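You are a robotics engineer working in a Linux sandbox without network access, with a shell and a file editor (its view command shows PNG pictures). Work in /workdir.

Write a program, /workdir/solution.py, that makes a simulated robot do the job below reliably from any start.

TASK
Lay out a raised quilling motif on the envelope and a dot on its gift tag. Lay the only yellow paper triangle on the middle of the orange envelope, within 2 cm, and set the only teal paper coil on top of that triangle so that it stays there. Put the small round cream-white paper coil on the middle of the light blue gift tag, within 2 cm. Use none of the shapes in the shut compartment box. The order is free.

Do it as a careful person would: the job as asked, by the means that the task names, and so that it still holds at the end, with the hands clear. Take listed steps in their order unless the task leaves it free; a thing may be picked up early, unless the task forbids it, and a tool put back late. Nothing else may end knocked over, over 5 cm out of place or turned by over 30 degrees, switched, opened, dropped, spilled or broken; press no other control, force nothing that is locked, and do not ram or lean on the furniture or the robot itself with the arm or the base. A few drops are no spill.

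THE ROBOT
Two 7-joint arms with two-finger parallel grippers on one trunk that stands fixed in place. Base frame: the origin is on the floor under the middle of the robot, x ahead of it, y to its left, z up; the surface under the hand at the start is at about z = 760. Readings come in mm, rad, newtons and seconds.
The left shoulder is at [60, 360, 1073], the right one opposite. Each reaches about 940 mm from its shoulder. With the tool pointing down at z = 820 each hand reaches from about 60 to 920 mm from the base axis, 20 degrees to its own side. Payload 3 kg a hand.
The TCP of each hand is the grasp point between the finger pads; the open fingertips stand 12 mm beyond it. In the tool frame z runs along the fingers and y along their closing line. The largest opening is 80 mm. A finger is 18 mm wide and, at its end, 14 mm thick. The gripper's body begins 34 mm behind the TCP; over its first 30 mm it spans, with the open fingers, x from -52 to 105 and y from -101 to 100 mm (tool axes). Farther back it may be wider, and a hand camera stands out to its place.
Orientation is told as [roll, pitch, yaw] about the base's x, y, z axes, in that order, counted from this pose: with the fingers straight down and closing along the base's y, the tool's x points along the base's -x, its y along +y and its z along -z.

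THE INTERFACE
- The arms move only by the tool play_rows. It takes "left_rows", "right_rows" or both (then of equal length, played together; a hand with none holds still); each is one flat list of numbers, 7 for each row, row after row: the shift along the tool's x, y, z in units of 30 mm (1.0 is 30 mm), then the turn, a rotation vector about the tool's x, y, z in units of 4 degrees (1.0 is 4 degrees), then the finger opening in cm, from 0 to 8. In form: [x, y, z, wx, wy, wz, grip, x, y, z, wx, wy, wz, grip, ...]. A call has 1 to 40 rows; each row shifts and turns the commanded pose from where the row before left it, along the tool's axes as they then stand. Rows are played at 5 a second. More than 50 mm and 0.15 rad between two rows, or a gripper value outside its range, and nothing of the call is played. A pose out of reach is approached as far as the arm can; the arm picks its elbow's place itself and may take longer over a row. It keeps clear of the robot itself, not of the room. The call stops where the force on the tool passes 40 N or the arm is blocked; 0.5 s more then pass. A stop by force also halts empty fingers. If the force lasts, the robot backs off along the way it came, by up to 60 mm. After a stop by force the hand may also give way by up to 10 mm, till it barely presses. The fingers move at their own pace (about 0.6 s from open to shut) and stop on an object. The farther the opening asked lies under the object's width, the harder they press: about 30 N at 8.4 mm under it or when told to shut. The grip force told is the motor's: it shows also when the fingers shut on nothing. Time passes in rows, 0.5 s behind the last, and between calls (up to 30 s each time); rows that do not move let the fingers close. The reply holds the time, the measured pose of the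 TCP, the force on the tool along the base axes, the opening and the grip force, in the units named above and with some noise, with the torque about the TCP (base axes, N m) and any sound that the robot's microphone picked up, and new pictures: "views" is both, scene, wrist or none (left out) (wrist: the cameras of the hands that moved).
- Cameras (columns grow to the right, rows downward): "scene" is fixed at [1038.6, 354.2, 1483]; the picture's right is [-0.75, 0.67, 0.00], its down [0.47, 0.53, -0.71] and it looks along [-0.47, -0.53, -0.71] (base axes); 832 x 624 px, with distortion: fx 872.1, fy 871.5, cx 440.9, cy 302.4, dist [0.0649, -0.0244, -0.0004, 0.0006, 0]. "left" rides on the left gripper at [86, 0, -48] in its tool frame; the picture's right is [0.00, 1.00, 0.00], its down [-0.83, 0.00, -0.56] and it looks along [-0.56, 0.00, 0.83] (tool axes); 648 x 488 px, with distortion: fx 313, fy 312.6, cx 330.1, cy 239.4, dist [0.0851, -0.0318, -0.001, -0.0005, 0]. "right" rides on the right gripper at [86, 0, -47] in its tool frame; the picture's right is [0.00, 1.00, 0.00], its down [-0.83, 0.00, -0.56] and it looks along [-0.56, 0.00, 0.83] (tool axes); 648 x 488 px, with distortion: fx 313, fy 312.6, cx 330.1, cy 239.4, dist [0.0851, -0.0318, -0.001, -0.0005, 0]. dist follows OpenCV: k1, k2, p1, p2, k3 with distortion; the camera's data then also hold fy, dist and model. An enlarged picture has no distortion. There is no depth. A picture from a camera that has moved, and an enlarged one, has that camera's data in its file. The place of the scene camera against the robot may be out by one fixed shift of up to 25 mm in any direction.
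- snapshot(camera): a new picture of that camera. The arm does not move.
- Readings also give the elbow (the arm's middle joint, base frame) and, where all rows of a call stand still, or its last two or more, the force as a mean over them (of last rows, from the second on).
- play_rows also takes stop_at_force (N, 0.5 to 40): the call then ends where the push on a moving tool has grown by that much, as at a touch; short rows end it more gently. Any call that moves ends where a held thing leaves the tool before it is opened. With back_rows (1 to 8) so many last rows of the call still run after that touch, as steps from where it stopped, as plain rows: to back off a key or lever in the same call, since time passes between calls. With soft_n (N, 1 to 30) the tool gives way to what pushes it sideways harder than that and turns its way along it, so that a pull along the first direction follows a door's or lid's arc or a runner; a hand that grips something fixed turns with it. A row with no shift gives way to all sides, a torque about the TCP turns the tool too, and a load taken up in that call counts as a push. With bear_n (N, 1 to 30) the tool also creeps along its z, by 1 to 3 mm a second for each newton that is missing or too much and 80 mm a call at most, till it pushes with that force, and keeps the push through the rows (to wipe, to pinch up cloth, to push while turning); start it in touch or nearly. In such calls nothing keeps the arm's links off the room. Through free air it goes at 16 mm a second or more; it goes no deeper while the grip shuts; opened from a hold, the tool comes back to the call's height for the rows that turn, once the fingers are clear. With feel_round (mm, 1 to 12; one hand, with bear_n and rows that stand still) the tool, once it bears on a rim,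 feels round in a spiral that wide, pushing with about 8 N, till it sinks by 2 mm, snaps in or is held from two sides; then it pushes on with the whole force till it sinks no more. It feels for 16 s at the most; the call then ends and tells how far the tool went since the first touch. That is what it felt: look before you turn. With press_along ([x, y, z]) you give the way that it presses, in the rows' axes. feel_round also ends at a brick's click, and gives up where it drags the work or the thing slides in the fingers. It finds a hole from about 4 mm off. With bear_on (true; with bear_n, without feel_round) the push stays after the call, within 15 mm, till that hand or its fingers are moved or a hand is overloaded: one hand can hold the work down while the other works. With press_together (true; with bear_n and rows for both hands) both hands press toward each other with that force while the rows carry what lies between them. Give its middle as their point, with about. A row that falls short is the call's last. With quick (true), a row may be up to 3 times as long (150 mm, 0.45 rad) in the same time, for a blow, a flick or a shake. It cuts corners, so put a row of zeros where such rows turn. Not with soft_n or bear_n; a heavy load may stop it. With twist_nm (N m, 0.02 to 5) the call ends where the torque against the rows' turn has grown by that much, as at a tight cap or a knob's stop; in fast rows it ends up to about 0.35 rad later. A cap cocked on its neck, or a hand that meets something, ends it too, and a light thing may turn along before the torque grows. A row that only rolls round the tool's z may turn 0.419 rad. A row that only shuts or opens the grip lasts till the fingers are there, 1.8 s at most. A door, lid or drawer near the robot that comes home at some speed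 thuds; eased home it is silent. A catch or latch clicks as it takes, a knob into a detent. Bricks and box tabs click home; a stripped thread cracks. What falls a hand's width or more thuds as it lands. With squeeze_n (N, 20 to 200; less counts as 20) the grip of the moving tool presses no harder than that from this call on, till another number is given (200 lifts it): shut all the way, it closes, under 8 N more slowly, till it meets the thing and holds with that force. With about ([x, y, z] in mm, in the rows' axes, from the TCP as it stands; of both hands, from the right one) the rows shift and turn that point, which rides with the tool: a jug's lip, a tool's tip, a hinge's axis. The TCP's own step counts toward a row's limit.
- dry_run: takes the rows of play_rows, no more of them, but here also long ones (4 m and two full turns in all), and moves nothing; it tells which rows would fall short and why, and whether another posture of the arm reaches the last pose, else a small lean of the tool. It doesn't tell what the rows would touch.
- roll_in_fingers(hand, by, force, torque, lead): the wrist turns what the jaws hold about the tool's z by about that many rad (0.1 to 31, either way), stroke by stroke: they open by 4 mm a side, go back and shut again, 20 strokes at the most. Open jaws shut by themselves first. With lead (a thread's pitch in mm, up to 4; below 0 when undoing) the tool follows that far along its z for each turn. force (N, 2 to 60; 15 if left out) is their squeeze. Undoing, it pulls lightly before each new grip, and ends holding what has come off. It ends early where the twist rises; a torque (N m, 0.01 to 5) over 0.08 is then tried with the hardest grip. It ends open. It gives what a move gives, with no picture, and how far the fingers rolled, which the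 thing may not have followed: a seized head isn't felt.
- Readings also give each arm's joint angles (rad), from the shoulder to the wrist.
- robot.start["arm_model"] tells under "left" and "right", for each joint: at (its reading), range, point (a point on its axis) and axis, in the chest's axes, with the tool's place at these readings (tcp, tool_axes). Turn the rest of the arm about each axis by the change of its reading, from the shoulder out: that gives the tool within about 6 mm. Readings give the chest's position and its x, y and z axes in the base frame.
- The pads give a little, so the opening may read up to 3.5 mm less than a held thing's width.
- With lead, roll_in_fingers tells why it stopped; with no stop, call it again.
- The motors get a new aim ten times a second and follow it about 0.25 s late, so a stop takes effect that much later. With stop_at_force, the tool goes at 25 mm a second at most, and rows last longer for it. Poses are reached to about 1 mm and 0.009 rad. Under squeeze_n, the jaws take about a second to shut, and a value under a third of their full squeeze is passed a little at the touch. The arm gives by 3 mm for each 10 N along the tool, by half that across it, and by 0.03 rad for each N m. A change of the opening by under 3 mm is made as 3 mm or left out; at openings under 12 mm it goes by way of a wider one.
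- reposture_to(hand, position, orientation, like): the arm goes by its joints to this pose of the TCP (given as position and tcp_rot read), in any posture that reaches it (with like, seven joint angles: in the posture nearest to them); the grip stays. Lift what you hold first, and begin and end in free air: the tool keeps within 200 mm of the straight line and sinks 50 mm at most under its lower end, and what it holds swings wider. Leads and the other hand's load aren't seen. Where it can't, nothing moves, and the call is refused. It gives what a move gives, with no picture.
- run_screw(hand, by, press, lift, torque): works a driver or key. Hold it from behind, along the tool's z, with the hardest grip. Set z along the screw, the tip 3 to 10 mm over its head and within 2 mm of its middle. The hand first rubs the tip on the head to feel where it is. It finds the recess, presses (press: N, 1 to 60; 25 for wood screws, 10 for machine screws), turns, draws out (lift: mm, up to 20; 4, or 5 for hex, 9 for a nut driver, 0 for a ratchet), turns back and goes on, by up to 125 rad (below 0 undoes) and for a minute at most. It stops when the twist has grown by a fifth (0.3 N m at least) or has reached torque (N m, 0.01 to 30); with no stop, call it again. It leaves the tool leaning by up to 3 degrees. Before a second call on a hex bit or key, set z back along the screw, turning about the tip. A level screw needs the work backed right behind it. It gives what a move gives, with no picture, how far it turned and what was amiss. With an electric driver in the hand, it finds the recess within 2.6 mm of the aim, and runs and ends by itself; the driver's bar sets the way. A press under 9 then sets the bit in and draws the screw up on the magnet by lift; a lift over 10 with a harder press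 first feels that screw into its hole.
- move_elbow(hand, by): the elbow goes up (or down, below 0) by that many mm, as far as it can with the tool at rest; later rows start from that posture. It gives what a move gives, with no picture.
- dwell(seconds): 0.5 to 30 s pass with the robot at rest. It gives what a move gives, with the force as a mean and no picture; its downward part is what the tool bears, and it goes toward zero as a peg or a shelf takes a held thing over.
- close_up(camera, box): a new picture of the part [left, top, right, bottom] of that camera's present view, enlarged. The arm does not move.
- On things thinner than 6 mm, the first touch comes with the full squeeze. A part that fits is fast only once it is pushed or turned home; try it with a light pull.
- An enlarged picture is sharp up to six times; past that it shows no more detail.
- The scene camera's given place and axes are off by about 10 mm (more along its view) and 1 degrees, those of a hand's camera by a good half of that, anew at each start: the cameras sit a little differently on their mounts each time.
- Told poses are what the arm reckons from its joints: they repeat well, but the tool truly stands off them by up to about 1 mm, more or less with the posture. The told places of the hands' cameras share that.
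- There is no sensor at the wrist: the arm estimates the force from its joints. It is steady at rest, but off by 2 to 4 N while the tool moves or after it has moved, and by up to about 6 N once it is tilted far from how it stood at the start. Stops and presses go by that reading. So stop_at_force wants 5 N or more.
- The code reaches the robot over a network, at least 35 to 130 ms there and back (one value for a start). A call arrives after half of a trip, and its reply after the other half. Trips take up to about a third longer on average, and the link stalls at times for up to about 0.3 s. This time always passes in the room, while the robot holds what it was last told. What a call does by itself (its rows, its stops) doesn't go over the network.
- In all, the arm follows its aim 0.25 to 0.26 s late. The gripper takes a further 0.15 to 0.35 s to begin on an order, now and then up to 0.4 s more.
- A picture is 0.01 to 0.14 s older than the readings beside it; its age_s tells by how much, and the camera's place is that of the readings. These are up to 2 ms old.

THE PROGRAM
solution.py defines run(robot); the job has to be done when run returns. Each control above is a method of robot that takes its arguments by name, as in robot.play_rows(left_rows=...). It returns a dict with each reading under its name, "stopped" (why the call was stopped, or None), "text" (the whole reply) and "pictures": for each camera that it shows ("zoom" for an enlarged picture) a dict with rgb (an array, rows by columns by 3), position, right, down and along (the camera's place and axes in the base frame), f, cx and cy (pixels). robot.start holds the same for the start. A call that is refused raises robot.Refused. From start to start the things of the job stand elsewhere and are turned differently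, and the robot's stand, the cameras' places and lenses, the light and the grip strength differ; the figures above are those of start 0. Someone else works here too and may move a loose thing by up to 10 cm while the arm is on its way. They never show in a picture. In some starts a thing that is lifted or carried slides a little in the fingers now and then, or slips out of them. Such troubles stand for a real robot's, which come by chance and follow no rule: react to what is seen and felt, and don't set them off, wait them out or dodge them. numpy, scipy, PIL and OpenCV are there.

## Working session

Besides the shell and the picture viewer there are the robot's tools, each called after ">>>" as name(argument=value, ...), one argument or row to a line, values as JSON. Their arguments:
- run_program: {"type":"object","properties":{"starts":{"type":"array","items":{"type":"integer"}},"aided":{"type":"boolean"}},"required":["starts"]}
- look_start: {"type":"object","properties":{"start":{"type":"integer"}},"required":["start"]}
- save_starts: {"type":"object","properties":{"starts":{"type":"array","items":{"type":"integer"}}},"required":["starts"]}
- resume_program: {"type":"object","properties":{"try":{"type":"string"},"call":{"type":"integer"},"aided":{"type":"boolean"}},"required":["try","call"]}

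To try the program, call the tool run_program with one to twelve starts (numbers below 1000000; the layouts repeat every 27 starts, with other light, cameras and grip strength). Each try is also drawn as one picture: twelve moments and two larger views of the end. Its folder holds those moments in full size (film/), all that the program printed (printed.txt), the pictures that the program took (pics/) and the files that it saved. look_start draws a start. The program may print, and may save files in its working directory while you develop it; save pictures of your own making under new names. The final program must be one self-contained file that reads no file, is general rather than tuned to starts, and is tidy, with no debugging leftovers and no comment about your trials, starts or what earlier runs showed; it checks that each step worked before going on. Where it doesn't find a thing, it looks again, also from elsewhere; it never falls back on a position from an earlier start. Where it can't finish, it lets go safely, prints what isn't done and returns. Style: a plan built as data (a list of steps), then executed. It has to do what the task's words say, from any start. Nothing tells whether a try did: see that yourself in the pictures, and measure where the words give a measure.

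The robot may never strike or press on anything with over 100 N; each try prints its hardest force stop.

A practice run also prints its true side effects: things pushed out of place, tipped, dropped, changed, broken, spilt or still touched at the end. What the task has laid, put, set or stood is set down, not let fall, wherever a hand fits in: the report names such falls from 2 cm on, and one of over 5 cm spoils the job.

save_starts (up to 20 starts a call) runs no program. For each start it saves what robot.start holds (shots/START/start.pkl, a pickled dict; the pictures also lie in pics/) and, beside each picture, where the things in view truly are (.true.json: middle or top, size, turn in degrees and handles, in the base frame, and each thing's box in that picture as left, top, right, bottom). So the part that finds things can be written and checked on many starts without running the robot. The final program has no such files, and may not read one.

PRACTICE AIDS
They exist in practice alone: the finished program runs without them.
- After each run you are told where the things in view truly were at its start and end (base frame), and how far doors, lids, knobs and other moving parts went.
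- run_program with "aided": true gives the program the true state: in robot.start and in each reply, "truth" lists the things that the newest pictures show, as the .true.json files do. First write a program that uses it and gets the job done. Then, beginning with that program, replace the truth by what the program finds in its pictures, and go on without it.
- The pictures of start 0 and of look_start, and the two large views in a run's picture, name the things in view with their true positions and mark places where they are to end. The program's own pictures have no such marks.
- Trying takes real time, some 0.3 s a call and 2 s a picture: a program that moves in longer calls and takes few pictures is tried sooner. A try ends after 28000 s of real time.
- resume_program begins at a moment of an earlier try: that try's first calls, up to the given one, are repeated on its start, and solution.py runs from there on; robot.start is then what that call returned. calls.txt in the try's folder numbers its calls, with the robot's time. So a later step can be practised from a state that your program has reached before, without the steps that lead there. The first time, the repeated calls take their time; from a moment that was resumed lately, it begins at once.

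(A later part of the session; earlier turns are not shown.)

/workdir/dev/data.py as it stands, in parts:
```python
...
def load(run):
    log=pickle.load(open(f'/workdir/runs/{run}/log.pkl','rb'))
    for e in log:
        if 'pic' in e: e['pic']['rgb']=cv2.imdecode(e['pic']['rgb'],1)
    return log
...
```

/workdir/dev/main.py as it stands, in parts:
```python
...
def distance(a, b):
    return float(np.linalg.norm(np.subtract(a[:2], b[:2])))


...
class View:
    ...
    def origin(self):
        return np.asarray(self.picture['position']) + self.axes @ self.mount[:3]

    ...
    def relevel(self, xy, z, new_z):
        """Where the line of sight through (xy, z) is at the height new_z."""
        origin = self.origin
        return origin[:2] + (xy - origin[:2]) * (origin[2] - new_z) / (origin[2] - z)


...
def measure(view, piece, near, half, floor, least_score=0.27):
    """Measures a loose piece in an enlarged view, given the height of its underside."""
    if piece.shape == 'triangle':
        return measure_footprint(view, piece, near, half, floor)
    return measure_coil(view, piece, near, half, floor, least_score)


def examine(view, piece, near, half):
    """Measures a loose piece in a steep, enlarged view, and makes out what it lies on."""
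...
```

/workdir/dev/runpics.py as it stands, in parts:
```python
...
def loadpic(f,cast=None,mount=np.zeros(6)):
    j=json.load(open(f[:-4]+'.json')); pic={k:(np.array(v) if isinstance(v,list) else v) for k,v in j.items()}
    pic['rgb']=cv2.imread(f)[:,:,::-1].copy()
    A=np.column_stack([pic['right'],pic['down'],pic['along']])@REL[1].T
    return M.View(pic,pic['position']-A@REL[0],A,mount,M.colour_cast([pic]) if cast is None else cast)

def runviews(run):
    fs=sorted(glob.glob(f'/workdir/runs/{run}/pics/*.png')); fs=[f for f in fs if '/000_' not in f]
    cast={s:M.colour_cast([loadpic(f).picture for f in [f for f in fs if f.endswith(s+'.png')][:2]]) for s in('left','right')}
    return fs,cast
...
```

```bash
cd /workdir && sed -n 330,660p dev/main.py
```

```text
    widths = np.ptp(outline @ heading(np.radians(np.arange(0, 180, 3))), axis=0)
    if np.abs(np.log([widths.min() / piece.size[0], widths.max() / piece.size[1]])).max() > 0.33:
        return None
    return Sighting(points.mean(0), floor, outline)


def measure(view, piece, near, half, floor, least_score=0.27):
    """Measures a loose piece in an enlarged view, given the height of its underside."""
    if piece.shape == 'triangle':
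        return measure_footprint(view, piece, near, half, floor)
    return measure_coil(view, piece, near, half, floor, least_score)


def examine(view, piece, near, half):
    """Measures a loose piece in a steep, enlarged view, and makes out what it lies on."""
    ground = Map(view, near, 18, 0.5, TABLE, past_fingers=True)
    on_envelope = np.mean(ENVELOPE.likeness(*ground.colours(0.5)) > 0.15) > 0.3
    floor = TABLE + ENVELOPE.height * on_envelope
    found = measure(view, piece, near, half, floor, least_score=0.45)
    triangle = found and piece.shape == 'coil' and measure(view, TRIANGLE, found.xy, 24, floor)
    if triangle:
        raised = view.relevel(found.xy, floor + piece.height, floor + TRIANGLE.height + piece.height)
        if cv2.pointPolygonTest(triangle.outline, tuple(map(float, raised)), True) > -0.3:
            return Sighting(raised, floor + TRIANGLE.height, found.outline + raised - found.xy)
    return found


def free_room(view, centre, half, known):
    """Returns a function that tells how far places are from whatever lies on the table.

    Sheets don't count, nor do the `known` (Thing, Sighting) pairs; what is out of view does.
    From close by, the hand's own shadows call for more slack in lightness.
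    """
    step, slack, margin = (0.5, 1.7, 2) if view.tcp[2] < STUDY + 50 else (1.5, 1.0, 4)
    flat = Map(view, centre, half, step, TABLE + 3)
    colours = flat.colours(step)
    light, red, yellow = colours - flat.backdrop(70)
    tinted = (np.hypot(red, yellow) > 0.1) & (np.hypot(*colours[1:]) > 0.12)
    odd = tinted | (light > 0.2 * slack) | (light < -0.4 * slack)
    harmless = np.zeros(odd.shape, np.uint8)
    for sheet in (ENVELOPE, TAG):
        like = sheet.likeness(*colours) > 0.12
        harmless |= like & grown(without_specks(like, int(20 / step)), int(15 / step))
    for thing, found in known:
        silhouette = np.vstack([view.relevel(found.outline, z, TABLE + 3)
                                for z in (found.floor, found.floor + thing.height)])
        hull = cv2.convexHull(flat.cells(silhouette)[:, ::-1].copy())
        covered = cv2.fillConvexPoly(np.zeros_like(harmless), hull, 1)
        harmless |= covered if thing.shape == 'sheet' else grown(covered, margin)
    odd &= ~grown(harmless, int(1 / step) + 1)
    clutter = without_specks(odd, int(1.5 / step) + 1) | ~flat.seen
    room = cv2.distanceTransform(1 - clutter, cv2.DIST_L2, 5) * step
    return lambda places: room[tuple(np.clip(flat.cells(places), 0, len(room) - 1).T)]


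def grip_at(found, yaw, shift):
    """The grip across the piece at that yaw, `shift` ahead of its middle."""
    ahead, across = heading(yaw), heading(yaw + np.pi / 2)
    extent = (found.outline - found.xy) @ across
    middle = (extent.max() + extent.min()) / 2
    return Grip(found.xy + shift * ahead + middle * across, yaw, np.ptp(extent))


def jaw_gap(width):
    return width + 12


def choose_grip(view, piece, found, failed_yaws):
    """(yaw, shift) of a grip that the piece can't turn out of, with room for the fingers."""
    room = free_room(view, found.xy, 48, [(piece, found)])
    options = []
    for yaw in np.linspace(-YAW_LIMIT, YAW_LIMIT, 67):
        if grip_at(found, yaw, 0).width > min(grip_at(found, yaw + turn, 0).width
                                              for turn in np.linspace(-0.2, 0.2, 9)) + 0.06:
            continue
        for shift in (0, -3, 3, -5.5, 5.5):
            grip = grip_at(found, yaw, shift)
            side = np.linspace(grip.width / 2 + 1, jaw_gap(grip.width) / 2 + PAD[1], 20)
            ahead, across = np.meshgrid(np.linspace(-PAD[0] / 2, PAD[0] / 2, 19), np.r_[side, -side])
            under = grip.xy + np.outer(ahead, heading(yaw)) + np.outer(across, heading(yaw + np.pi / 2))
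            clearance = np.minimum(room(under), 9)
            merit = clearance.min() - 20 * np.mean(clearance == 0) - 0.8 * abs(yaw) - 0.6 * abs(shift)
            merit -= 4 * sum(abs(yaw - failed) < 0.35 for failed in failed_yaws)
            options.append((merit, yaw, shift))
    if not options:
        raise Setback(f'the {piece.name} offers no sound grip')
    return max(options)[1:]


def choose_route(room, reachable, start, end):
    """Legs (goal, is the way to it free) of the straight or bent route with the least clutter."""
    aside = heading(bearing(start, end) + np.pi / 2)
    routes = []
    for share, bend in product((0.5, 0.2, 0.8), (0, -25, 25, -50, 50, -75, 75)):
        corner = reachable(start + share * (end - start) + bend * aside)
        legs, cost = [], abs(bend) / 4
        for first, last in ((start, corner), (corner, end)):
            points = np.linspace(first, last, int(distance(first, last) / 8) + 2)
            roomy = room(points) > BERTH
            free = roomy[:-1] & roomy[1:]
            changes = np.append(free[:-1] != free[1:], True)
            legs += zip(points[1:][changes], free[changes])
            cost += 0 if free.all() else 40 + distance(first, last) * np.mean(~free)
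        routes.append((cost, legs))
    return min(routes, key=lambda route: route[0])[1]


def fit_mount(views, points):
    """The mounting error (shift, turn) under which all views put a piece at the same place.

    Also returns that place and the largest disagreement that is left.
    """
    pixels = [view.project(point) for view, point in zip(views, points)]
    height = points[0][2]

    def misses(guess):
        place = np.append(guess[6:], height)
        return np.concatenate([(replace(view, mount=guess[:6]).project(place) - pixel)
                               * np.linalg.norm(place - view.origin) / view.picture['f']
                               for view, pixel in zip(views, pixels)])

    spread = np.array([6, 6, 6, 0.012, 0.012, 0.012])
    fit = least_squares(lambda guess: np.append(misses(guess) / 0.2, guess[:6] / spread),
                        np.append(views[0].mount, points[0][:2]), x_scale=np.append(spread, [6, 6]))
    return fit.x[:6], fit.x[6:], np.abs(misses(fit.x)).max()


# ---------------------------------------------------------------- a hand

class Hand:
    """One arm with its gripper and camera. The tool always points straight down."""

    def __init__(self, robot, side):
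        self.robot, self.side = robot, side
        self.sign = 1 if side == 'left' else -1
        self.shoulder = np.array(SHOULDER) * [1, self.sign]
        self.reading = robot.start
        self.aim, self.aim_axes = self.position, self.axes
        self.opening = 80.0
        self.load = None
        self.mount = np.zeros(6)
        self.calibrated = False
        self.cast = None
        self.last_view = None
        self.tip = TIP

    @property
    def position(self):
        return np.array(self.reading[f'{self.side}_position'], float)

    @property
    def axes(self):
        return tool_axes(*self.reading[f'{self.side}_tcp_rot'])

    @property
    def width(self):
        return self.reading[f'{self.side}_gripper_width']

    def reachable(self, xy):
        """The place nearest to xy that the TCP reaches."""
        arm = np.asarray(xy[:2], float) - self.shoulder
        length = np.linalg.norm(arm)
        return self.shoulder + arm * np.clip(length, *REACH) / length

    def shortfall(self, xy):
        return distance(xy, self.reachable(xy))

    def holds(self):
        return self.width > self.opening + 0.7 and self.reading[f'{self.side}_gripper_force'] > 1

    def play(self, target, axes, step, rest, **options):
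        """Plays a straight move and `rest` still rows; returns why it was stopped, or None."""
        shift = target - self.aim
        turn = Rotation.from_matrix(self.aim_axes.T @ axes).as_rotvec()
        count = int(max(np.linalg.norm(shift) / step, np.linalg.norm(turn) / 0.1)) + 1
        rows, jaws = [], self.opening / 10
        for index in range(count):
            frame = self.aim_axes @ Rotation.from_rotvec(turn * index / count).as_matrix()
            rows.append([*(frame.T @ shift / count / 30), *(np.degrees(turn / count) / 4), jaws])
        rows += [[0] * 6 + [jaws]] * rest
        stopped = None
        while rows and not stopped:
            batch, rows = rows[:40], rows[40:]
            self.reading = self.robot.play_rows(**{f'{self.side}_rows': np.ravel(batch).tolist()},
                                                views='none', **options)
            stopped = self.reading['stopped']
        error = self.position - target
        if stopped or np.linalg.norm(error) > 1.3:
            self.aim, self.aim_axes = self.position, self.axes
        else:
            self.aim, self.aim_axes = target + error / 2, axes
        if self.load and not self.holds():
            self.recheck_load()
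        return stopped

    def recheck_load(self):
        """Lets the fingers settle; if the piece is gone, opens them so that nothing rides along."""
        load, self.load = self.load, None
        self.set_jaws(self.opening)
        if not self.holds():
            self.set_jaws(jaw_gap(load.piece.size[0]))
            raise Setback(f'the {load.piece.name} slipped out of the fingers')
        self.load = load

    def move(self, xy=None, z=None, yaw=None, step=30.0):
        """Goes in a straight line, and makes sure that it arrives."""
        target = np.array([*(self.aim[:2] if xy is None else xy[:2]), self.aim[2] if z is None else z])
        axes = self.aim_axes if yaw is None else tool_axes(0, 0, yaw)
        for _ in range(3):
            stopped = self.play(target, axes, step, rest=2)
            if stopped:
                raise Setback(f'the {self.side} hand was stopped: {stopped}')
            askew = Rotation.from_matrix(self.axes.T @ axes).magnitude()
            if np.linalg.norm(self.position - target) < 1.5 and askew < 0.03:
                return
        if np.linalg.norm(self.position - target) > 4 or askew > 0.06:
            raise Setback(f'the {self.side} hand does not reach {np.round(target)}')

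    def rise(self, z=CLEAR):
        if self.position[2] < z - 2:
            self.move(z=z, step=8)

    def travel(self, xy, z, yaw=0.0):
        self.rise()
        self.move(self.reachable(xy), z, yaw)

    def park(self):
        place = np.array(PARK) * [1, self.sign]
        if distance(self.position, place) > 10:
            self.rise(STUDY)
            self.move(place, LOOKOUT, 0.0)

    def carry(self, xy):
        """Takes the held piece to xy, close above the table wherever the way is free."""
        for goal, free in choose_route(self.load.room, self.reachable, self.aim[:2], self.reachable(xy)):
            height = SKIM + self.load.hang if free else CLEAR
            if abs(self.aim[2] - height) > 1.5:
                self.move(z=height, step=6)
            self.move(goal, height, 0.0, step=15)

    def set_jaws(self, opening):
        """Waits till the fingers have that opening or press on something."""
        self.opening = float(np.clip(opening, 0, 80))
        for _ in range(3):
            self.play(self.aim, self.aim_axes, 1, rest=3, squeeze_n=20)
            if self.holds() or abs(self.width - self.opening) < 1.5:
                return

    def creep(self, lowest):
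        """Goes slowly down to that TCP height; returns the height of a contact on the way, or None.

        The force reading is coarse, so a stop far above `lowest` has to repeat to count.
        """
        before = np.inf
        while self.play(np.append(self.aim[:2], lowest), self.aim_axes, 0.5, rest=1, stop_at_force=5):
            height = self.position[2]
            if height < lowest + 5.2 or height > before - 0.7:
                return height
            before = height
        return None

    def touch_down(self, expected):
        """Creeps to a contact that is expected at that TCP height; returns its height."""
        height = self.creep(expected - 4)
        if height is None:
            raise Setback(f'the {self.side} hand felt nothing under it')
        return height

    def view(self, picture):
        return View(picture, self.position, self.axes, self.mount, self.cast)

    def look(self):
        self.last_view = self.view(self.robot.snapshot(camera=self.side)['pictures'][self.side])
        return self.last_view

    def look_at(self, point, half):
        """An enlarged view that reaches `half` mm to each side of the point."""
        lens = replace(self.last_view, mount=self.mount)
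        point = lens.tcp + lens.axes @ self.axes.T @ (np.asarray(point) - self.position)
        size = np.array(lens.picture['rgb'].shape[1::-1])
        reach = max(lens.picture['f'] * half / np.linalg.norm(point - lens.origin), size[0] / 12)
        reach = np.minimum(reach * size / size[0], size / 2)
        middle = np.clip(lens.project(point), reach, size - reach)
        box = [int(edge) for edge in (*(middle - reach), *(middle + reach))]
        return self.view(self.robot.close_up(camera=self.side, box=box)['pictures']['zoom'])


# ---------------------------------------------------------------- the job

class Job:
    def __init__(self, robot):
        self.hands = [Hand(robot, 'left'), Hand(robot, 'right')]
        self.places = {}        # where each thing was last seen or let go
        self.laid = set()       # pieces whose last move ended in setting them down
        self.approved = {}      # where each piece lay when its step was last seen to hold
        self.undone = {step: 'it was not begun' for step in PLAN}

    def use(self, hand):
        """Makes room for the hand."""
        for other in self.hands:
            if other is not hand:
                other.park()
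        return hand

    def hand_for(self, *places):
        """The hand that reaches the first place and, as far as it can, the others too."""
        def effort(hand):
            return (max(hand.shortfall(places[0]) - 4, 0),
                    max(max(hand.shortfall(place) - 10, 0) for place in places),
                    sum(distance(place, hand.shoulder) for place in places))
        return min(self.hands, key=effort)

    # Finding things

    def overview(self, hand, x, y, yaw):
        self.use(hand).travel((x, y * hand.sign), LOOKOUT, yaw * hand.sign)
        return hand.look()

    def survey(self):
        """Notes roughly where the things of the plan are."""
        views = []
        for hand in self.hands:
            overviews = [self.overview(hand, *lookout) for lookout in LOOKOUTS[:2]]
            hand.cast = colour_cast([view.picture for view in overviews])
            views += [replace(view, cast=hand.cast) for view in overviews]
        for thing in {thing for step in PLAN for thing in (step.piece, step.base)}:
            places = [place for view in views for place in rough_places(view, thing)]
            if places:
                self.places[thing] = min(places, key=lambda place: place[0])[1]

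    def leads(self, thing, partner):
```

```bash
cd /workdir && sed -n 660,940p dev/main.py; cat dev/shim.py; cat dev/e8.py
```

```text
    def leads(self, thing, partner):
        """Yields (place, yaw to look from): the last known place, then what a search turns up."""
        last = self.places.get(thing)
        hands = self.hands
        if last is not None:
            yield last, 0.0
            hand = self.hand_for(last, *partner)
            self.use(hand).travel(last + [20, 0], TABLE + 170)
            for _, place in rough_places(hand.look(), thing)[:2]:
                yield place, 0.0
            hands = sorted(hands, key=lambda other: other is not hand)
        for lookouts in (LOOKOUTS[:3], LOOKOUTS[3:]):
            for hand in hands:
                for x, y, yaw in lookouts:
                    for _, place in rough_places(self.overview(hand, x, y, yaw), thing)[:2]:
                        yield place, yaw * hand.sign
        if last is not None:
            yield from ((last, yaw) for yaw in (-1.3, 1.3))

    def locate(self, thing, goal=None):
        """Returns the hand that has looked and what it measured; `goal` guides the choice of hand."""
        partner = [] if goal is None else [goal]
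        tried = []
        for place, yaw in self.leads(thing, partner):
            repeats = sum(distance(place, xy) < 12 and abs(yaw - turn) < 0.5 for xy, turn in tried)
            if repeats > 1:
                continue
            tried.append((place, yaw))
            hand = self.hand_for(place, *partner)
            if hand.shortfall(place) > 60:
                continue
            study = self.study_sheet if thing.shape == 'sheet' else self.study_piece
            found = study(self.use(hand), thing, place, yaw)
            if found:
                self.places[thing] = found.xy
                return hand, found
        self.places.pop(thing, None)
        raise Impasse(f'the {thing.name} is nowhere to be seen')

    def study_sheet(self, hand, sheet, place, yaw):
        for _ in range(2):
            hand.travel(place - 30 * heading(yaw), TABLE + 170, yaw)
            found = [entry for entry in find_sheets(hand.look(), sheet)
                     if distance(entry[1].xy, place) < 160]
            if not found:
                return None
            _, sighting, whole = min(found, key=lambda entry: entry[0])
            if whole:
                return sighting
            place = sighting.xy
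        return None

    def study_piece(self, hand, piece, place, yaw):
        hand.travel(place + 35 * heading(yaw), STUDY, yaw)
        half = 30 if hand.calibrated else 42
        found = examine(hand.look_at([*place, TABLE + piece.height], half), piece, place, half)
        if found and not hand.calibrated:
            return self.calibrate(hand, piece, found)
        return found

    def calibrate(self, hand, piece, found):
        """Views the piece from several poses to learn how the camera sits on the hand."""
        poses = [((35, 0), STUDY, 0), ((0, 0), HOVER, 0.9), ((0, 0), HOVER, 0), ((0, 0), HOVER, -0.9),
                 ((0, 35), STUDY + 50, 0), ((35, 0), STUDY, 0)]
        views, points = [], []
        for offset, z, yaw in poses:
            hand.travel(found.xy + offset, z, yaw)
            view = hand.look_at([*found.xy, found.floor + piece.height], 34)
            seen = measure(view, piece, found.xy, 34, found.floor)
            if seen is None:
                return None
            views.append(view)
            points.append([*seen.xy, found.floor + piece.height])
        mount, xy, disagreement = fit_mount(views, points)
        if disagreement > 0.9:
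            return None
        hand.mount, hand.calibrated = mount, True
        return examine(replace(view, mount=mount), piece, xy, 24)

    # Moving things

    def scout(self, hand, start, end, known):
        """Looks across the way that a piece is to take; returns the free room there."""
        middle = (start + end) / 2
        yaw = 0.7 * (bearing(start, end) % np.pi - np.pi / 2)
        hand.travel(middle - 30 * heading(yaw), LOOKOUT, yaw)
        return free_room(hand.look(), middle, distance(start, end) / 2 + 110, known)

    def pick(self, hand, piece, found, room, failed_yaws):
        """Pinches the piece where it lies."""
        hand.travel(found.xy + [20, 0], STUDY)
        yaw, shift = choose_grip(hand.look(), piece, found, failed_yaws)
        grip = grip_at(found, yaw, shift)
        hand.set_jaws(jaw_gap(grip.width))
        hand.travel(grip.xy, HOVER, yaw)
        view = hand.look_at([*found.xy, found.floor + piece.height], 24)
        seen = measure(view, piece, found.xy, 24, found.floor)
        if seen is None or distance(seen.xy, found.xy) > 3:
            raise Setback(f'the {piece.name} is no longer where it was')
        grip = grip_at(seen, yaw, shift)
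        if hand.shortfall(grip.xy) > 8:
            raise Setback(f'the {piece.name} is out of reach')
        failed_yaws.append(yaw)
        self.laid.discard(piece)
        contact = seen.floor + hand.tip
        hand.move(grip.xy, contact + piece.height + 3, yaw, step=6)
        if seen.floor < TABLE + TRIANGLE.height and distance(grip.xy, hand.shoulder) > FOLDED:
            height = hand.touch_down(contact)
        else:
            height = hand.creep(contact + TIP_GAP + 0.3)
        if height is not None:
            if height > contact + 3:
                raise Setback(f'a finger came down on something by the {piece.name}')
            hand.tip = height - seen.floor
            hand.move(grip.xy, height + TIP_GAP, step=2)
        hand.set_jaws(grip.width - PINCH)
        if not hand.holds() or hand.width > grip.width + 2.5:
            hand.set_jaws(jaw_gap(grip.width))
            raise Setback(f'the fingers did not close on the {piece.name}')
        failed_yaws.pop()
        offset = np.array([(seen.xy - hand.position[:2]) @ hand.axes[:2, 0],
                           (seen.xy - grip.xy) @ hand.axes[:2, 1]])
        hand.load = Load(piece, offset, hand.position[2] - seen.floor, seen.xy, room)

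    def let_go(self, hand):
        """Eases the pressure on a piece that has been set down, opens and lifts the fingers off it."""
        piece, hand.load = hand.load.piece, None
        hand.move(z=hand.position[2] + 0.8)
        hand.set_jaws(jaw_gap(hand.width))
        self.laid.add(piece)
        hand.rise()

    def set_on_level(self, hand, xy, floor):
        """Carries the held piece to xy and sets it down on the table or a sheet."""
        load = hand.load
        hand.carry(xy - tool_axes(0, 0, 0)[:2, :2] @ load.offset)
        hand.move(z=floor + load.hang + 6.5, step=6)
        if hand.touch_down(floor + load.hang) > floor + load.hang + 4:
            raise Impasse(f'something lies where the {load.piece.name} is to go')
        self.let_go(hand)

    def set_on_piece(self, hand, base, target):
        """Comes down beside the base, slides over it and centres the held coil by sight."""
        load, top = hand.load, target.floor + base.height
        over = top + load.hang + 5
        hand.carry(min(target.xy + [[0, 34], [0, -34]],
                       key=lambda beside: distance(beside, load.source) + 50 * hand.shortfall(beside)))
        hand.move(z=over, step=6)
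        seen = measure(hand.look_at([*target.xy, top], 28), base, target.xy, 28, target.floor)
        if seen is None or distance(seen.xy, target.xy) > 6:
            raise Setback(f'the {base.name} is no longer where it was')
        held = self.held_place(hand, hand.position[2] - load.hang)
        offset = hand.axes[:2, :2] @ load.offset if held is None else held - hand.position[:2]
        for _ in range(4):
            hand.move(seen.xy - offset, over, step=6)
            hand.touch_down(top + load.hang)
            held = self.held_place(hand, top)
            if held is None or distance(held, seen.xy) < 1.5:
                return self.let_go(hand)
            offset = held - hand.position[:2]
            hand.move(z=over, step=3)
        raise Setback(f'the {load.piece.name} could not be centred')

    def held_place(self, hand, floor):
        """Middle of the held piece, given the height of its underside; None if it can't be made out."""
        piece = hand.load.piece
        view = hand.look_at([*hand.position[:2], floor + piece.height / 2], 24)
        seen = measure_footprint(view, piece, hand.position, 20, floor)
        return seen and seen.xy

    def pass_on(self, hand, goal):
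        """Sets the held piece down on a free spot short of a goal that only the other hand reaches."""
        inwards = bearing(goal, hand.shoulder)
        spots = hand.reachable(goal) + [depth * heading(inwards + turn)
                                        for depth, turn in product((30, 60), (0, -0.9, 0.9))]
        self.set_on_level(hand, spots[np.argmax(np.minimum(hand.load.room(spots), BERTH))], TABLE)

    def put_back(self, hand):
        """Sets the held piece down where it lay or, failing that, under the hand."""
        load = hand.load
        try:
            self.set_on_level(hand, load.source, TABLE)
        except Setback:
            if hand.load:
                hand.creep(TABLE + load.hang)
                self.let_go(hand)

    def carry_out(self, step, failed_yaws):
        """Moves the step's piece onto its base."""
        hand, found = self.locate(step.piece, self.places.get(step.base))
        _, target = self.locate(step.base, found.xy)
        if distance(target.xy, self.approved.get(step.base, target.xy)) > 5:
            raise Impasse(f'the {step.base.name} has been moved since it was laid')
        known = [(step.piece, found), (step.base, target)]
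        room = self.scout(self.use(hand), found.xy, hand.reachable(target.xy), known)
        try:
            self.pick(hand, step.piece, found, room, failed_yaws)
            if hand.shortfall(target.xy) > (step.within - 3 if step.base.shape == 'sheet' else 8):
                self.pass_on(hand, target.xy)
            elif step.base.shape == 'sheet':
                self.set_on_level(hand, target.xy, target.floor + step.base.height)
            else:
                self.set_on_piece(hand, step.base, target)
        finally:
            if hand.load:
                self.put_back(hand)
            self.places[step.piece] = hand.position[:2]

    # Running the plan

    def fault(self, step):
        """What is still wrong with the step's result, or None."""
        if step.piece not in self.laid:
            return 'it has not been set down there'
        _, found = self.locate(step.piece, self.places.get(step.base))
        _, base = self.locate(step.base, found.xy)
        off = distance(found.xy, base.xy)
        if off > step.within:
            return f'the {step.piece.name} lies {off:.0f} mm from the middle of the {step.base.name}'
        if found.floor < base.floor + step.base.height - 2:
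            return f'the {step.piece.name} is not on top of the {step.base.name}'
        return None

    def perform(self, step):
        """Works on the step until its result is seen to hold; returns whether it held at once."""
        failed_yaws = []
        for attempt in range(ATTEMPTS + 1):
            try:
                fault = self.fault(step)
                if fault is None:
                    self.undone.pop(step, None)
                    self.approved[step.piece] = self.places[step.piece]
                    return attempt == 0
                self.undone[step] = fault
                if step.piece in self.laid:
                    print(f'Checked: {fault}.')
                if attempt < ATTEMPTS:
                    self.carry_out(step, failed_yaws)
            except Setback as setback:
                print(f'Setback: {setback}.')
                self.undone[step] = str(setback)
                if isinstance(setback, Impasse):
                    break
        return False

    def execute(self):
        """Goes through the plan until, in one pass, every step is found to hold."""
        for _ in range(ROUNDS):
            settled = True
            for step in PLAN:
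                if any(earlier.piece is step.base for earlier in self.undone):
                    self.undone[step] = f'the {step.base.name} is not in its place'
                else:
                    settled &= self.perform(step)
            if settled:
                return

    def withdraw(self):
        """Leaves both hands empty and clear of the table."""
        for hand in self.hands:
            try:
                if hand.load:
                    self.put_back(hand)
                hand.park()
            except (Setback, hand.robot.Refused) as trouble:
                print(f'The {hand.side} hand could not be parked: {trouble}.')


def run(robot):
    job = Job(robot)
    try:
        job.survey()
        job.execute()
    except (Setback, robot.Refused) as trouble:
        print(f'Had to stop: {trouble}.')
    job.withdraw()
    for step, reason in job.undone.items():
        print(f'Not done: {step.piece.name} on the {step.base.name}, as {reason}.')
    if not job.undone:
        print('Done: the motif is on the envelope and the dot is on the tag.')


# ---- dev shim
import functools, traceback
_LOG = open('log.txt', 'w'); _T = {'T': None}; _N = ['tri', 'env', 'teal', 'cream', 'tag']
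np.set_printoptions(precision=1, suppress=True, linewidth=200)
def _log(*a): print(*a, file=_LOG, flush=True)
def _s(v):
    if isinstance(v, Thing): return v.name
    if isinstance(v, Hand): return v.side
    if isinstance(v, Sighting): return f'S({v.xy},{v.floor})'
    if isinstance(v, View): return 'view'
    if isinstance(v, Step): return v.piece.name
    if isinstance(v, Job) or callable(v): return ''
    if isinstance(v, (tuple, list)): return '[' + ' '.join(_s(x) for x in v) + ']'
    if isinstance(v, float): return f'{v:.2f}'
    return str(v)
class _Robot:
    def __init__(s, r): s.r = r; s.start = r.start; s.Refused = r.Refused; s.n = 0; s.pics = 0; s.note(r.start)
    def note(s, o):
        T = o.get('truth')
        if T:
            for n, a, b in zip(_N, _T['T'] or T, T):
                if _T['T'] is None: _log('   truth', n, b['centre'], b['yaw'])
                elif np.linalg.norm(np.subtract(a['centre'], b['centre'])) > 1.5 or abs(a['tilt'] - b['tilt']) > 3:
                    _log('      *', n, a['centre'], '->', b['centre'], 'yaw', b['yaw'], 'tilt', b['tilt'])
            _T['T'] = T[:5]
    def __getattr__(s, name):
        def call(**k):
            o = getattr(s.r, name)(**k); s.n += 1
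            side = k.get('camera') or ('left' if 'left_rows' in k else 'right')
            if 'camera' in k: _log(f'    #{s.n} {name} {side}')
            else: _log(f'    #{s.n} {side}', np.array(o[side + '_position']), 'yaw %.2f' % o[side + '_tcp_rot'][2], 'w', o[side + '_gripper_width'], o[side + '_gripper_force'], 'F', np.array(o[side + '_ft_force']), str(o['stopped'] or '')[:75].replace('the force on the tool','F'), 't', o['t'])
            s.note(o); return o
        return call
def _wrap(f):
    @functools.wraps(f)
    def g(*a, **k):
        try: r = f(*a, **k)
        except Exception as e:
            _log(f.__name__, _s(a), 'RAISED', repr(e)); raise
        _log(f.__name__, _s(a), '=>', _s(r)); return r
    return g
_fr, _cr, _K = free_room, choose_route, {'n': 0}
def free_room(view, centre, half, known):
    room = _fr(view, centre, half, known); _K[id(room)] = (view, centre, half); return room
def choose_route(room, reachable, start, end):
    legs = _cr(room, reachable, start, end); view, centre, half = _K[id(room)]
    flat = Map(view, centre, half, 1.5, 763.); r = room(flat.xy.reshape(-1, 2)).reshape(flat.xy.shape[:2])
    im = np.clip(flat.rgb * 120 / np.median(flat.rgb), 0, 255).astype(np.uint8)[:, :, ::-1].copy()
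    cv2.drawContours(im, cv2.findContours((r == 0).astype(np.uint8), cv2.RETR_LIST, cv2.CHAIN_APPROX_NONE)[0], -1, (0, 0, 255), 1)
    a = start
    for b, free in legs:
        cv2.line(im, tuple(map(int, flat.cells(a)[::-1])), tuple(map(int, flat.cells(b)[::-1])), (0, 255, 0) if free else (255, 0, 0), 1); a = b
    _K['n'] += 1; cv2.imwrite(f"route{_K['n']}.png", cv2.resize(im, (260, 260), interpolation=cv2.INTER_AREA))
    _log('route', start, [(np.round(g).tolist(), bool(f)) for g, f in legs]); return legs
for _n in ('examine', 'measure', 'choose_grip', 'fit_mount', 'rough_places'): globals()[_n] = _wrap(globals()[_n])
for _n in ('locate', 'pick', 'held_place', 'fault', 'carry_out'): setattr(Job, _n, _wrap(getattr(Job, _n)))
_run = run
def run(robot):
    r = _Robot(robot)
    try: _run(r)
    finally: print('calls', r.n); _LOG.flush()

# ---- stress: first put pieces in awkward places, then run a fresh job
_CASES = {
 (614,137): [(TEAL,(-100,-45),1),(CREAM,(-114,-88),1),(TRIANGLE,(-50,143),1)],     # 0: by bottle / pink
 (611,122): [(CREAM,(10,50),1),(TEAL,(708,-179),0),(TRIANGLE,(-43,60),1)],        # 3: on sheets, astride an edge
 (554,99):  [(CREAM,(342,-260),0),(TEAL,(342,20),0),(TRIANGLE,(345,280),0)],      # 6: near the robot
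 (591,129): [(CREAM,(500,120),0),(TRIANGLE,(560,-200),0),(TEAL,(640,-170),0)],    # 8: other side
 (458,144): [(TEAL,(-16,0),1),(TRIANGLE,(500,60),0),(CREAM,(514,60),0)],          # 9: teal by the goal, cream by the triangle
 (420,168): [(TEAL,(0,0),1),(CREAM,(600,-250),0)],                                # 10: teal on the goal
}
def run(robot):
    r = _Robot(robot)
    c = robot.start['truth'][0]['centre']; env = np.array(robot.start['truth'][1]['centre'][:2])
    case = min(_CASES.items(), key=lambda kv: distance(kv[0], c))[1]
    job = Job(r); job.survey()
    for piece, xy, rel in case:
        xy = np.array(xy) + env * rel
        for _ in range(3):
            try:
                hand, found = job.locate(piece, xy); job.pick(hand, piece, found, job.scout(job.use(hand), found.xy, xy, [(piece, found)]), [])
                job.set_on_level(hand, xy, TABLE); break
            except Setback as e:
                print('setup:', e); job.places[piece] = hand.position[:2]
    for h in job.hands: h.park(); h.set_jaws(80)
    r.start = {**job.hands[0].reading, **job.hands[1].reading}
    _log('======== real job'); print('setup calls', r.n)
    try: _run(r)
    finally: print('calls', r.n)
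```

```bash
cd /workdir && cat runs/045_start309/printed.txt; sed -n 150,215p runs/045_start309/calls.txt | cut -c1-200; ls runs/045_start309/pics | head -80; cat dev/runpics.py; cat dev/sheet.py
```

```text
Setback: the yellow triangle slipped out of the fingers.
Setback: the yellow triangle slipped out of the fingers.
Setback: the teal coil slipped out of the fingers.
Setback: the yellow triangle is no longer where it was.
Checked: the teal coil lies 16 mm from the middle of the yellow triangle.
Setback: the yellow triangle has been moved since it was laid.
Checked: the teal coil lies 15 mm from the middle of the yellow triangle.
Setback: the teal coil is no longer where it was.
Checked: the teal coil lies 16 mm from the middle of the yellow triangle.
Setback: the teal coil is no longer where it was.
Checked: the teal coil lies 17 mm from the middle of the yellow triangle.
Setback: the teal coil is no longer where it was.
Checked: the teal coil lies 15 mm from the middle of the yellow triangle.
Setback: the teal coil is no longer where it was.
Checked: the teal coil lies 16 mm from the middle of the yellow triangle.
Setback: the teal coil is no longer where it was.
Checked: the teal coil lies 16 mm from the middle of the yellow triangle.
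Setback: the teal coil is no longer where it was.
Checked: the teal coil lies 16 mm from the middle of the yellow triangle.
Setback: the teal coil is no longer where it was.
Checked: the teal coil lies 17 mm from the middle of the yellow triangle.
Setback: the teal coil is no longer where it was.
Checked: the teal coil lies 16 mm from the middle of the yellow triangle.
Checked: the teal coil lies 16 mm from the middle of the yellow triangle.
Setback: the teal coil is no longer where it was.
Checked: the teal coil lies 15 mm from the middle of the yellow triangle.
Setback: the teal coil is no longer where it was.
Checked: the teal coil lies 16 mm from the middle of the yellow triangle.
Setback: the teal coil is no longer where it was.
Checked: the teal coil lies 15 mm from the middle of the yellow triangle.
Setback: the teal coil is no longer where it was.
Checked: the teal coil lies 15 mm from the middle of the yellow triangle.
Setback: the teal coil is no longer where it was.
Checked: the teal coil lies 16 mm from the middle of the yellow triangle.
Setback: the teal coil is no longer where it was.
Checked: the teal coil lies 16 mm from the middle of the yellow triangle.
Setback: the teal coil is no longer where it was.
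Checked: the teal coil lies 16 mm from the middle of the yellow triangle.
Setback: the teal coil is no longer where it was.
Checked: the teal coil lies 16 mm from the middle of the yellow triangle.
Checked: the teal coil lies 15 mm from the middle of the yellow triangle.
Setback: the teal coil is no longer where it was.
Checked: the teal coil lies 16 mm from the middle of the yellow triangle.
Setback: the teal coil is no longer where it was.
Checked: the teal coil lies 16 mm from the middle of the yellow triangle.
Setback: the teal coil is no longer where it was.
Checked: the teal coil lies 16 mm from the middle of the yellow triangle.
Setback: the teal coil is no longer where it was.
Checked: the teal coil lies 16 mm from the middle of the yellow triangle.
Setback: the teal coil is no longer where it was.
Checked: the teal coil lies 15 mm from the middle of the yellow triangle.
Setback: the teal coil is no longer where it was.
Checked: the teal coil lies 16 mm from the middle of the yellow triangle.
Setback: the teal coil is no longer where it was.
Checked: the teal coil lies 16 mm from the middle of the yellow triangle.
Setback: the teal coil is no longer where it was.
Checked: the teal coil lies 16 mm from the middle of the yellow triangle.
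Not done: teal coil on the yellow triangle, as the teal coil lies 16 mm from the middle of the yellow triangle.
150 252.8 s play_rows
151 255.7 s play_rows
152 256.9 s play_rows
153 257.0 s close_up
154 257.3 s close_up
155 259.5 s play_rows
156 260.9 s play_rows
157 262.7 s play_rows
158 264.4 s play_rows
159 265.9 s play_rows
160 266.1 s close_up
161 267.5 s play_rows
162 267.7 s close_up
163 270.7 s play_rows
164 270.8 s snapshot
165 273.7 s play_rows
166 273.8 s snapshot
167 275.5 s play_rows
168 276.9 s play_rows
169 277.1 s close_up
170 279.4 s play_rows
171 284.8 s play_rows
172 286.0 s play_rows
173 288.7 s play_rows
174 290.2 s play_rows
175 291.6 s play_rows
176 293.0 s play_rows
177 294.3 s play_rows
178 294.4 s close_up
179 296.1 s play_rows
180 297.6 s play_rows
181 298.8 s play_rows
182 303.0 s play_rows
183 304.3 s play_rows
184 306.1 s play_rows
185 307.9 s play_rows
186 309.4 s play_rows
187 309.5 s close_up
188 311.0 s play_rows
189 311.2 s close_up
190 312.5 s play_rows
191 312.6 s close_up
192 314.7 s play_rows
193 314.8 s snapshot
194 317.0 s play_rows
195 317.1 s close_up
196 321.2 s play_rows
197 322.4 s play_rows
198 322.5 s snapshot
199 325.8 s play_rows
200 325.9 s snapshot
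201 330.4 s play_rows
202 331.7 s play_rows
203 331.8 s close_up
204 337.1 s play_rows
205 338.3 s play_rows
206 338.4 s snapshot
207 343.2 s play_rows
208 344.4 s play_rows
209 347.3 s play_rows
210 347.4 s snapshot
211 350.6 s play_rows
212 350.7 s snapshot
213 353.8 s play_rows
214 353.9 s snapshot
215 358.8 s play_rows
000_left.json
000_left.png
000_right.json
000_right.png
000_scene.json
000_scene.png
004_left.json
004_left.png
006_left.json
006_left.png
010_right.json
010_right.png
013_right.json
013_right.png
016_zoom.json
016_zoom.png
018_zoom.json
018_zoom.png
021_zoom.json
021_zoom.png
023_zoom.json
023_zoom.png
026_zoom.json
026_zoom.png
028_zoom.json
028_zoom.png
031_zoom.json
031_zoom.png
033_right.json
033_right.png
036_right.json
036_right.png
038_right.json
038_right.png
042_zoom.json
042_zoom.png
059_zoom.json
059_zoom.png
061_right.json
061_right.png
065_zoom.json
065_zoom.png
067_zoom.json
067_zoom.png
070_zoom.json
070_zoom.png
072_zoom.json
072_zoom.png
075_zoom.json
075_zoom.png
077_zoom.json
077_zoom.png
079_zoom.json
079_zoom.png
082_left.json
082_left.png
084_left.json
084_left.png
086_left.json
086_left.png
090_zoom.json
090_zoom.png
1000_right.json
1000_right.png
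1003_left.json
1003_left.png
1005_left.json
1005_left.png
1007_zoom.json
1007_zoom.png
1009_zoom.json
1009_zoom.png
1011_left.json
1011_left.png
1013_left.json
1013_left.png
1016_zoom.json
1016_zoom.png
1018_zoom.json
1018_zoom.png
import json,glob,cv2,numpy as np,pickle,importlib,sys
import main as M
np.set_printoptions(precision=2,suppress=True,linewidth=200)
CAM={'left':np.array([86,0,-48.]),'right':np.array([86,0,-47.])}
_s=pickle.load(open('/workdir/shots/0/start.pkl','rb'))
def _rel(side):
    p=_s['pictures'][side]; A=M.tool_axes(*_s[side+'_tcp_rot'])
    return A.T@(p['position']-np.array(_s[side+'_position'])),A.T@np.column_stack([p['right'],p['down'],p['along']])
REL=_rel('left')
def loadpic(f,cast=None,mount=np.zeros(6)):
    j=json.load(open(f[:-4]+'.json')); pic={k:(np.array(v) if isinstance(v,list) else v) for k,v in j.items()}
    pic['rgb']=cv2.imread(f)[:,:,::-1].copy()
    A=np.column_stack([pic['right'],pic['down'],pic['along']])@REL[1].T
    return M.View(pic,pic['position']-A@REL[0],A,mount,M.colour_cast([pic]) if cast is None else cast)

def runviews(run):
    fs=sorted(glob.glob(f'/workdir/runs/{run}/pics/*.png')); fs=[f for f in fs if '/000_' not in f]
    cast={s:M.colour_cast([loadpic(f).picture for f in [f for f in fs if f.endswith(s+'.png')][:2]]) for s in('left','right')}
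    return fs,cast
def truth0(run):
    import re
    return {m[0]:np.array(eval(m[1])) for m in re.findall(r'truth (\w+) (\[.*\])',open(f'/workdir/runs/{run}/log.txt').read())}
import sys
from PIL import Image, ImageDraw
d=sys.argv[1]; names=sys.argv[2:]
import glob
o=Image.new('RGB',(4*380,((len(names)+3)//4)*286))
for i,n in enumerate(names):
    f=glob.glob(f'{d}/pics/{int(n):03d}_*.png')[0]
    m=Image.open(f).convert('RGB').resize((380,286)); ImageDraw.Draw(m).text((4,4),f.split('/')[-1],fill='red'); o.paste(m,((i%4)*380,(i//4)*286))
o.save('/tmp/a.png')
```

```bash
cd /workdir && python3 dev/sheet.py runs/045_start309 153 154 160 162 166 169 178 187 189 191 193 195
```

```text
Traceback (most recent call last):
  File "/workdir/dev/sheet.py", line 7, in <module>
    f=glob.glob(f'{d}/pics/{int(n):03d}_*.png')[0]
      ~~~~~~~~~~~~~~~~~~~~~~~~~~~~~~~~~~~~~~~~~^^^
IndexError: list index out of range
```

View /tmp/a.png

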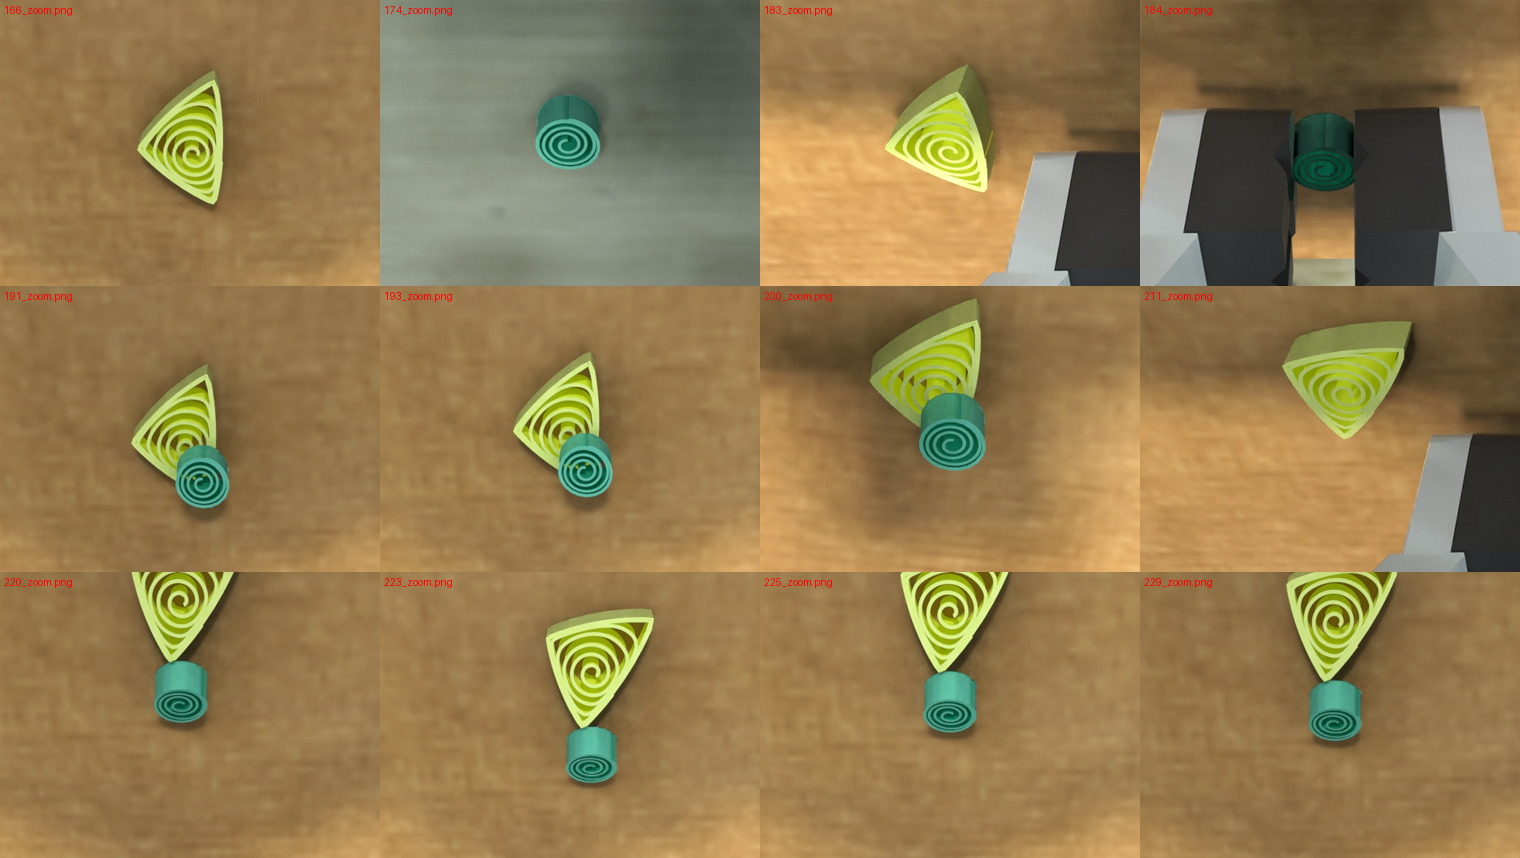

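```bash
cd /workdir/dev && cat > /tmp/t1.py <<'E'
import sys; sys.path.insert(0,'/workdir/dev')
from runpics import *
fs,cast=runviews('045_start309')
print([f.split('/')[-1] for f in fs if 150<int(f.split('/')[-1].split('_')[0])<240])
def centre(v,z):
    p=v.picture; d=np.array(p['along'])+np.array(p['right'])*(p['rgb'].shape[1]/2-p['cx'])/p['f']+np.array(p['down'])*(p['rgb'].shape[0]/2-p['cy'])/p['f']
    return (v.origin+d*(z-v.origin[2])/d[2])[:2]
for n in (166,191,193,200,211,220,223):
    v=loadpic(f'/workdir/runs/045_start309/pics/{n}_zoom.png',cast['left'])
    c=centre(v,766)
    print(n,'tcp',v.tcp,'c',c)
    for P in (M.TEAL,M.TRIANGLE):
        r=M.examine(v,P,c,30)
        print('   ',P.name,r and (r.xy,r.floor))
    t=M.measure(v,M.TRIANGLE,c,30,761); f=M.measure(v,M.TEAL,c,30,761)
    if t and f:
        raised=v.relevel(f.xy,766,771)
        print('    poly',cv2.pointPolygonTest(t.outline,tuple(map(float,raised)),True),'dist',M.distance(raised,t.xy))
E
python3 /tmp/t1.py; cat /workdir/runs/045_start309/pics/191_zoom.json | head -c 900
```

```text
['157_zoom.png', '159_left.png', '163_zoom.png', '166_zoom.png', '168_left.png', '171_left.png', '174_zoom.png', '183_zoom.png', '184_zoom.png', '191_zoom.png', '193_zoom.png', '195_left.png', '197_left.png', '200_zoom.png', '211_zoom.png', '220_zoom.png', '223_zoom.png', '225_zoom.png', '227_left.png', '229_zoom.png', '232_left.png', '234_left.png', '238_zoom.png']
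166 tcp [684.7   48.7  835.14] c [641.72  44.28]
    teal coil None
    yellow triangle (array([642.33,  44.27]), np.float64(761.0))
191 tcp [683.03  49.47 834.83] c [640.3   45.43]
    teal coil (array([648.7 ,  47.11]), np.float64(761.0))
    yellow triangle (array([640.75,  43.9 ]), np.float64(761.0))
    poly -1.4056041478480155 dist 6.627111809155638
193 tcp [684.54  47.98 834.95] c [642.24  44.88]
    teal coil (array([648.84,  47.04]), np.float64(761.0))
    yellow triangle (array([640.87,  43.77]), np.float64(761.0))
    poly -1.5041347239275749 dist 6.692872483479621
200 tcp [656.49  50.77 811.85] c [646.85  45.73]
    teal coil (array([649.13,  46.33]), np.float64(761.0))
    yellow triangle (array([639.56,  42.72]), np.float64(761.0))
    poly -1.058850293499357 dist 6.278510113713565
211 tcp [647.57  82.04 784.19] c [636.31  47.  ]
    teal coil None
    yellow triangle (array([629.15,  50.26]), np.float64(761.0))
220 tcp [692.81  52.42 834.62] c [650.66  48.45]
    teal coil None
    yellow triangle None
223 tcp [683.02  47.77 834.52] c [640.64  43.62]
    teal coil None
    yellow triangle (array([633.38,  47.24]), np.float64(761.0))
    poly -4.440336641734737 dist 13.31421966547752
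{"position": [597.3, 49.8, 881.6], "right": [0.0024, 1.0, -0.0041], "down": [0.8262, 0.0004, 0.5633], "along": [0.5633, -0.0047, -0.8262], "f": 1415.3, "cx": 368.8, "cy": 593.8, "age_s": 0.045}
```

```bash
cd /workdir && python3 - <<'E'
import json
j=json.load(open('shots/0/pics/000_scene.true.json')) if __import__('os').path.exists('shots/0/pics/000_scene.true.json') else None
print(json.dumps(j)[:1500])
E
ls dev shots | head -80; grep -m3 -n "truth" runs/04[0-4]*/log.txt | head
```

```text
{"time_s": 0.0, "things": [{"name": "quilled triangle", "centre": [614.0, 137.0, 762.0], "size": [18.0, 15.0, 5.0], "yaw": -5.0, "tilt": 0, "foot_top_z": [760.0, 765.0], "box": [616, 485, 632, 503]}, {"name": "gift envelope", "centre": [750.0, 0.0, 760.0], "size": [195.0, 86.0, 1.0], "yaw": -91.0, "tilt": 0, "foot_top_z": [760.0, 761.0], "box": [356, 431, 489, 549]}, {"name": "quilled coil", "centre": [641.0, 157.0, 762.0], "size": [8.0, 8.0, 5.0], "yaw": -110.0, "tilt": 0, "foot_top_z": [760.0, 765.0], "box": [616, 523, 625, 533]}, {"name": "quilled coil", "centre": [570.0, -100.0, 762.0], "size": [7.0, 7.0, 5.0], "yaw": -90.0, "tilt": 0, "foot_top_z": [760.0, 765.0], "box": [483, 334, 490, 342]}, {"name": "gift tag", "centre": [803.0, -181.0, 760.0], "size": [90.0, 55.0, 0.0], "yaw": 131.0, "tilt": 0, "foot_top_z": [760.0, 760.0], "box": [228, 383, 321, 432]}, {"name": "tweezer leg", "centre": [714.0, 394.0, 765.0], "moves": "turns", "axis": [0.0, -0.02, 1.0], "pivot": [707.0, 438.0, 766.0], "now": -0.0, "shut_open": [0.0, 6.0]}, {"name": "quilled triangle", "centre": [721.0, 143.0, 762.0], "size": [15.0, 14.0, 5.0], "yaw": -90.0, "tilt": 0, "foot_top_z": [760.0, 765.0], "box": [541, 559, 556, 577]}, {"name": "craft tweezers", "centre": [720.0, 394.0, 765.0], "size": [115.0, 8.0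, 10.0], "yaw": -78.0, "tilt": 1, "foot_top_z": [758.0, 771.0]}, {"name": "craft glue bottle", "centre": [678.0, -65.0, 772.0], "size": [25.0, 25.0, 86.0], "yaw": -20.0, "tilt": 90, "foot_top_z": [75
dev:
allpics.py
bench.py
bench2.py
bench3.py
data.py
e1.py
e2.py
e3.py
e4.py
e5.py
e6.py
e7.py
e8.py
e9.py
good_032.py
good_038.py
grips.py
lib0.py
m1.png
m2.png
m3.png
main.py
main_midedit.py
mont.py
paths.py
per.py
res.pkl
routes.py
runpics.py
sheet.py
shim.py
stats.py
sum.py
summ.py
summ2.py
t1.png
t2.png
tile.py
v1.py
v10.py
v11.py
v12.py
v13.py
v14.py
v2.py
v3.py
v4.py
v5.py
v6.py
v7.py
v8.py
v9.py

shots:
0
1
10
11
12
13
14
15
16
17
18
19
2
20
21
22
23
24
25
26
27
28
29
3
30grep: runs/04[0-4]*/log.txt: No such file or directory
```

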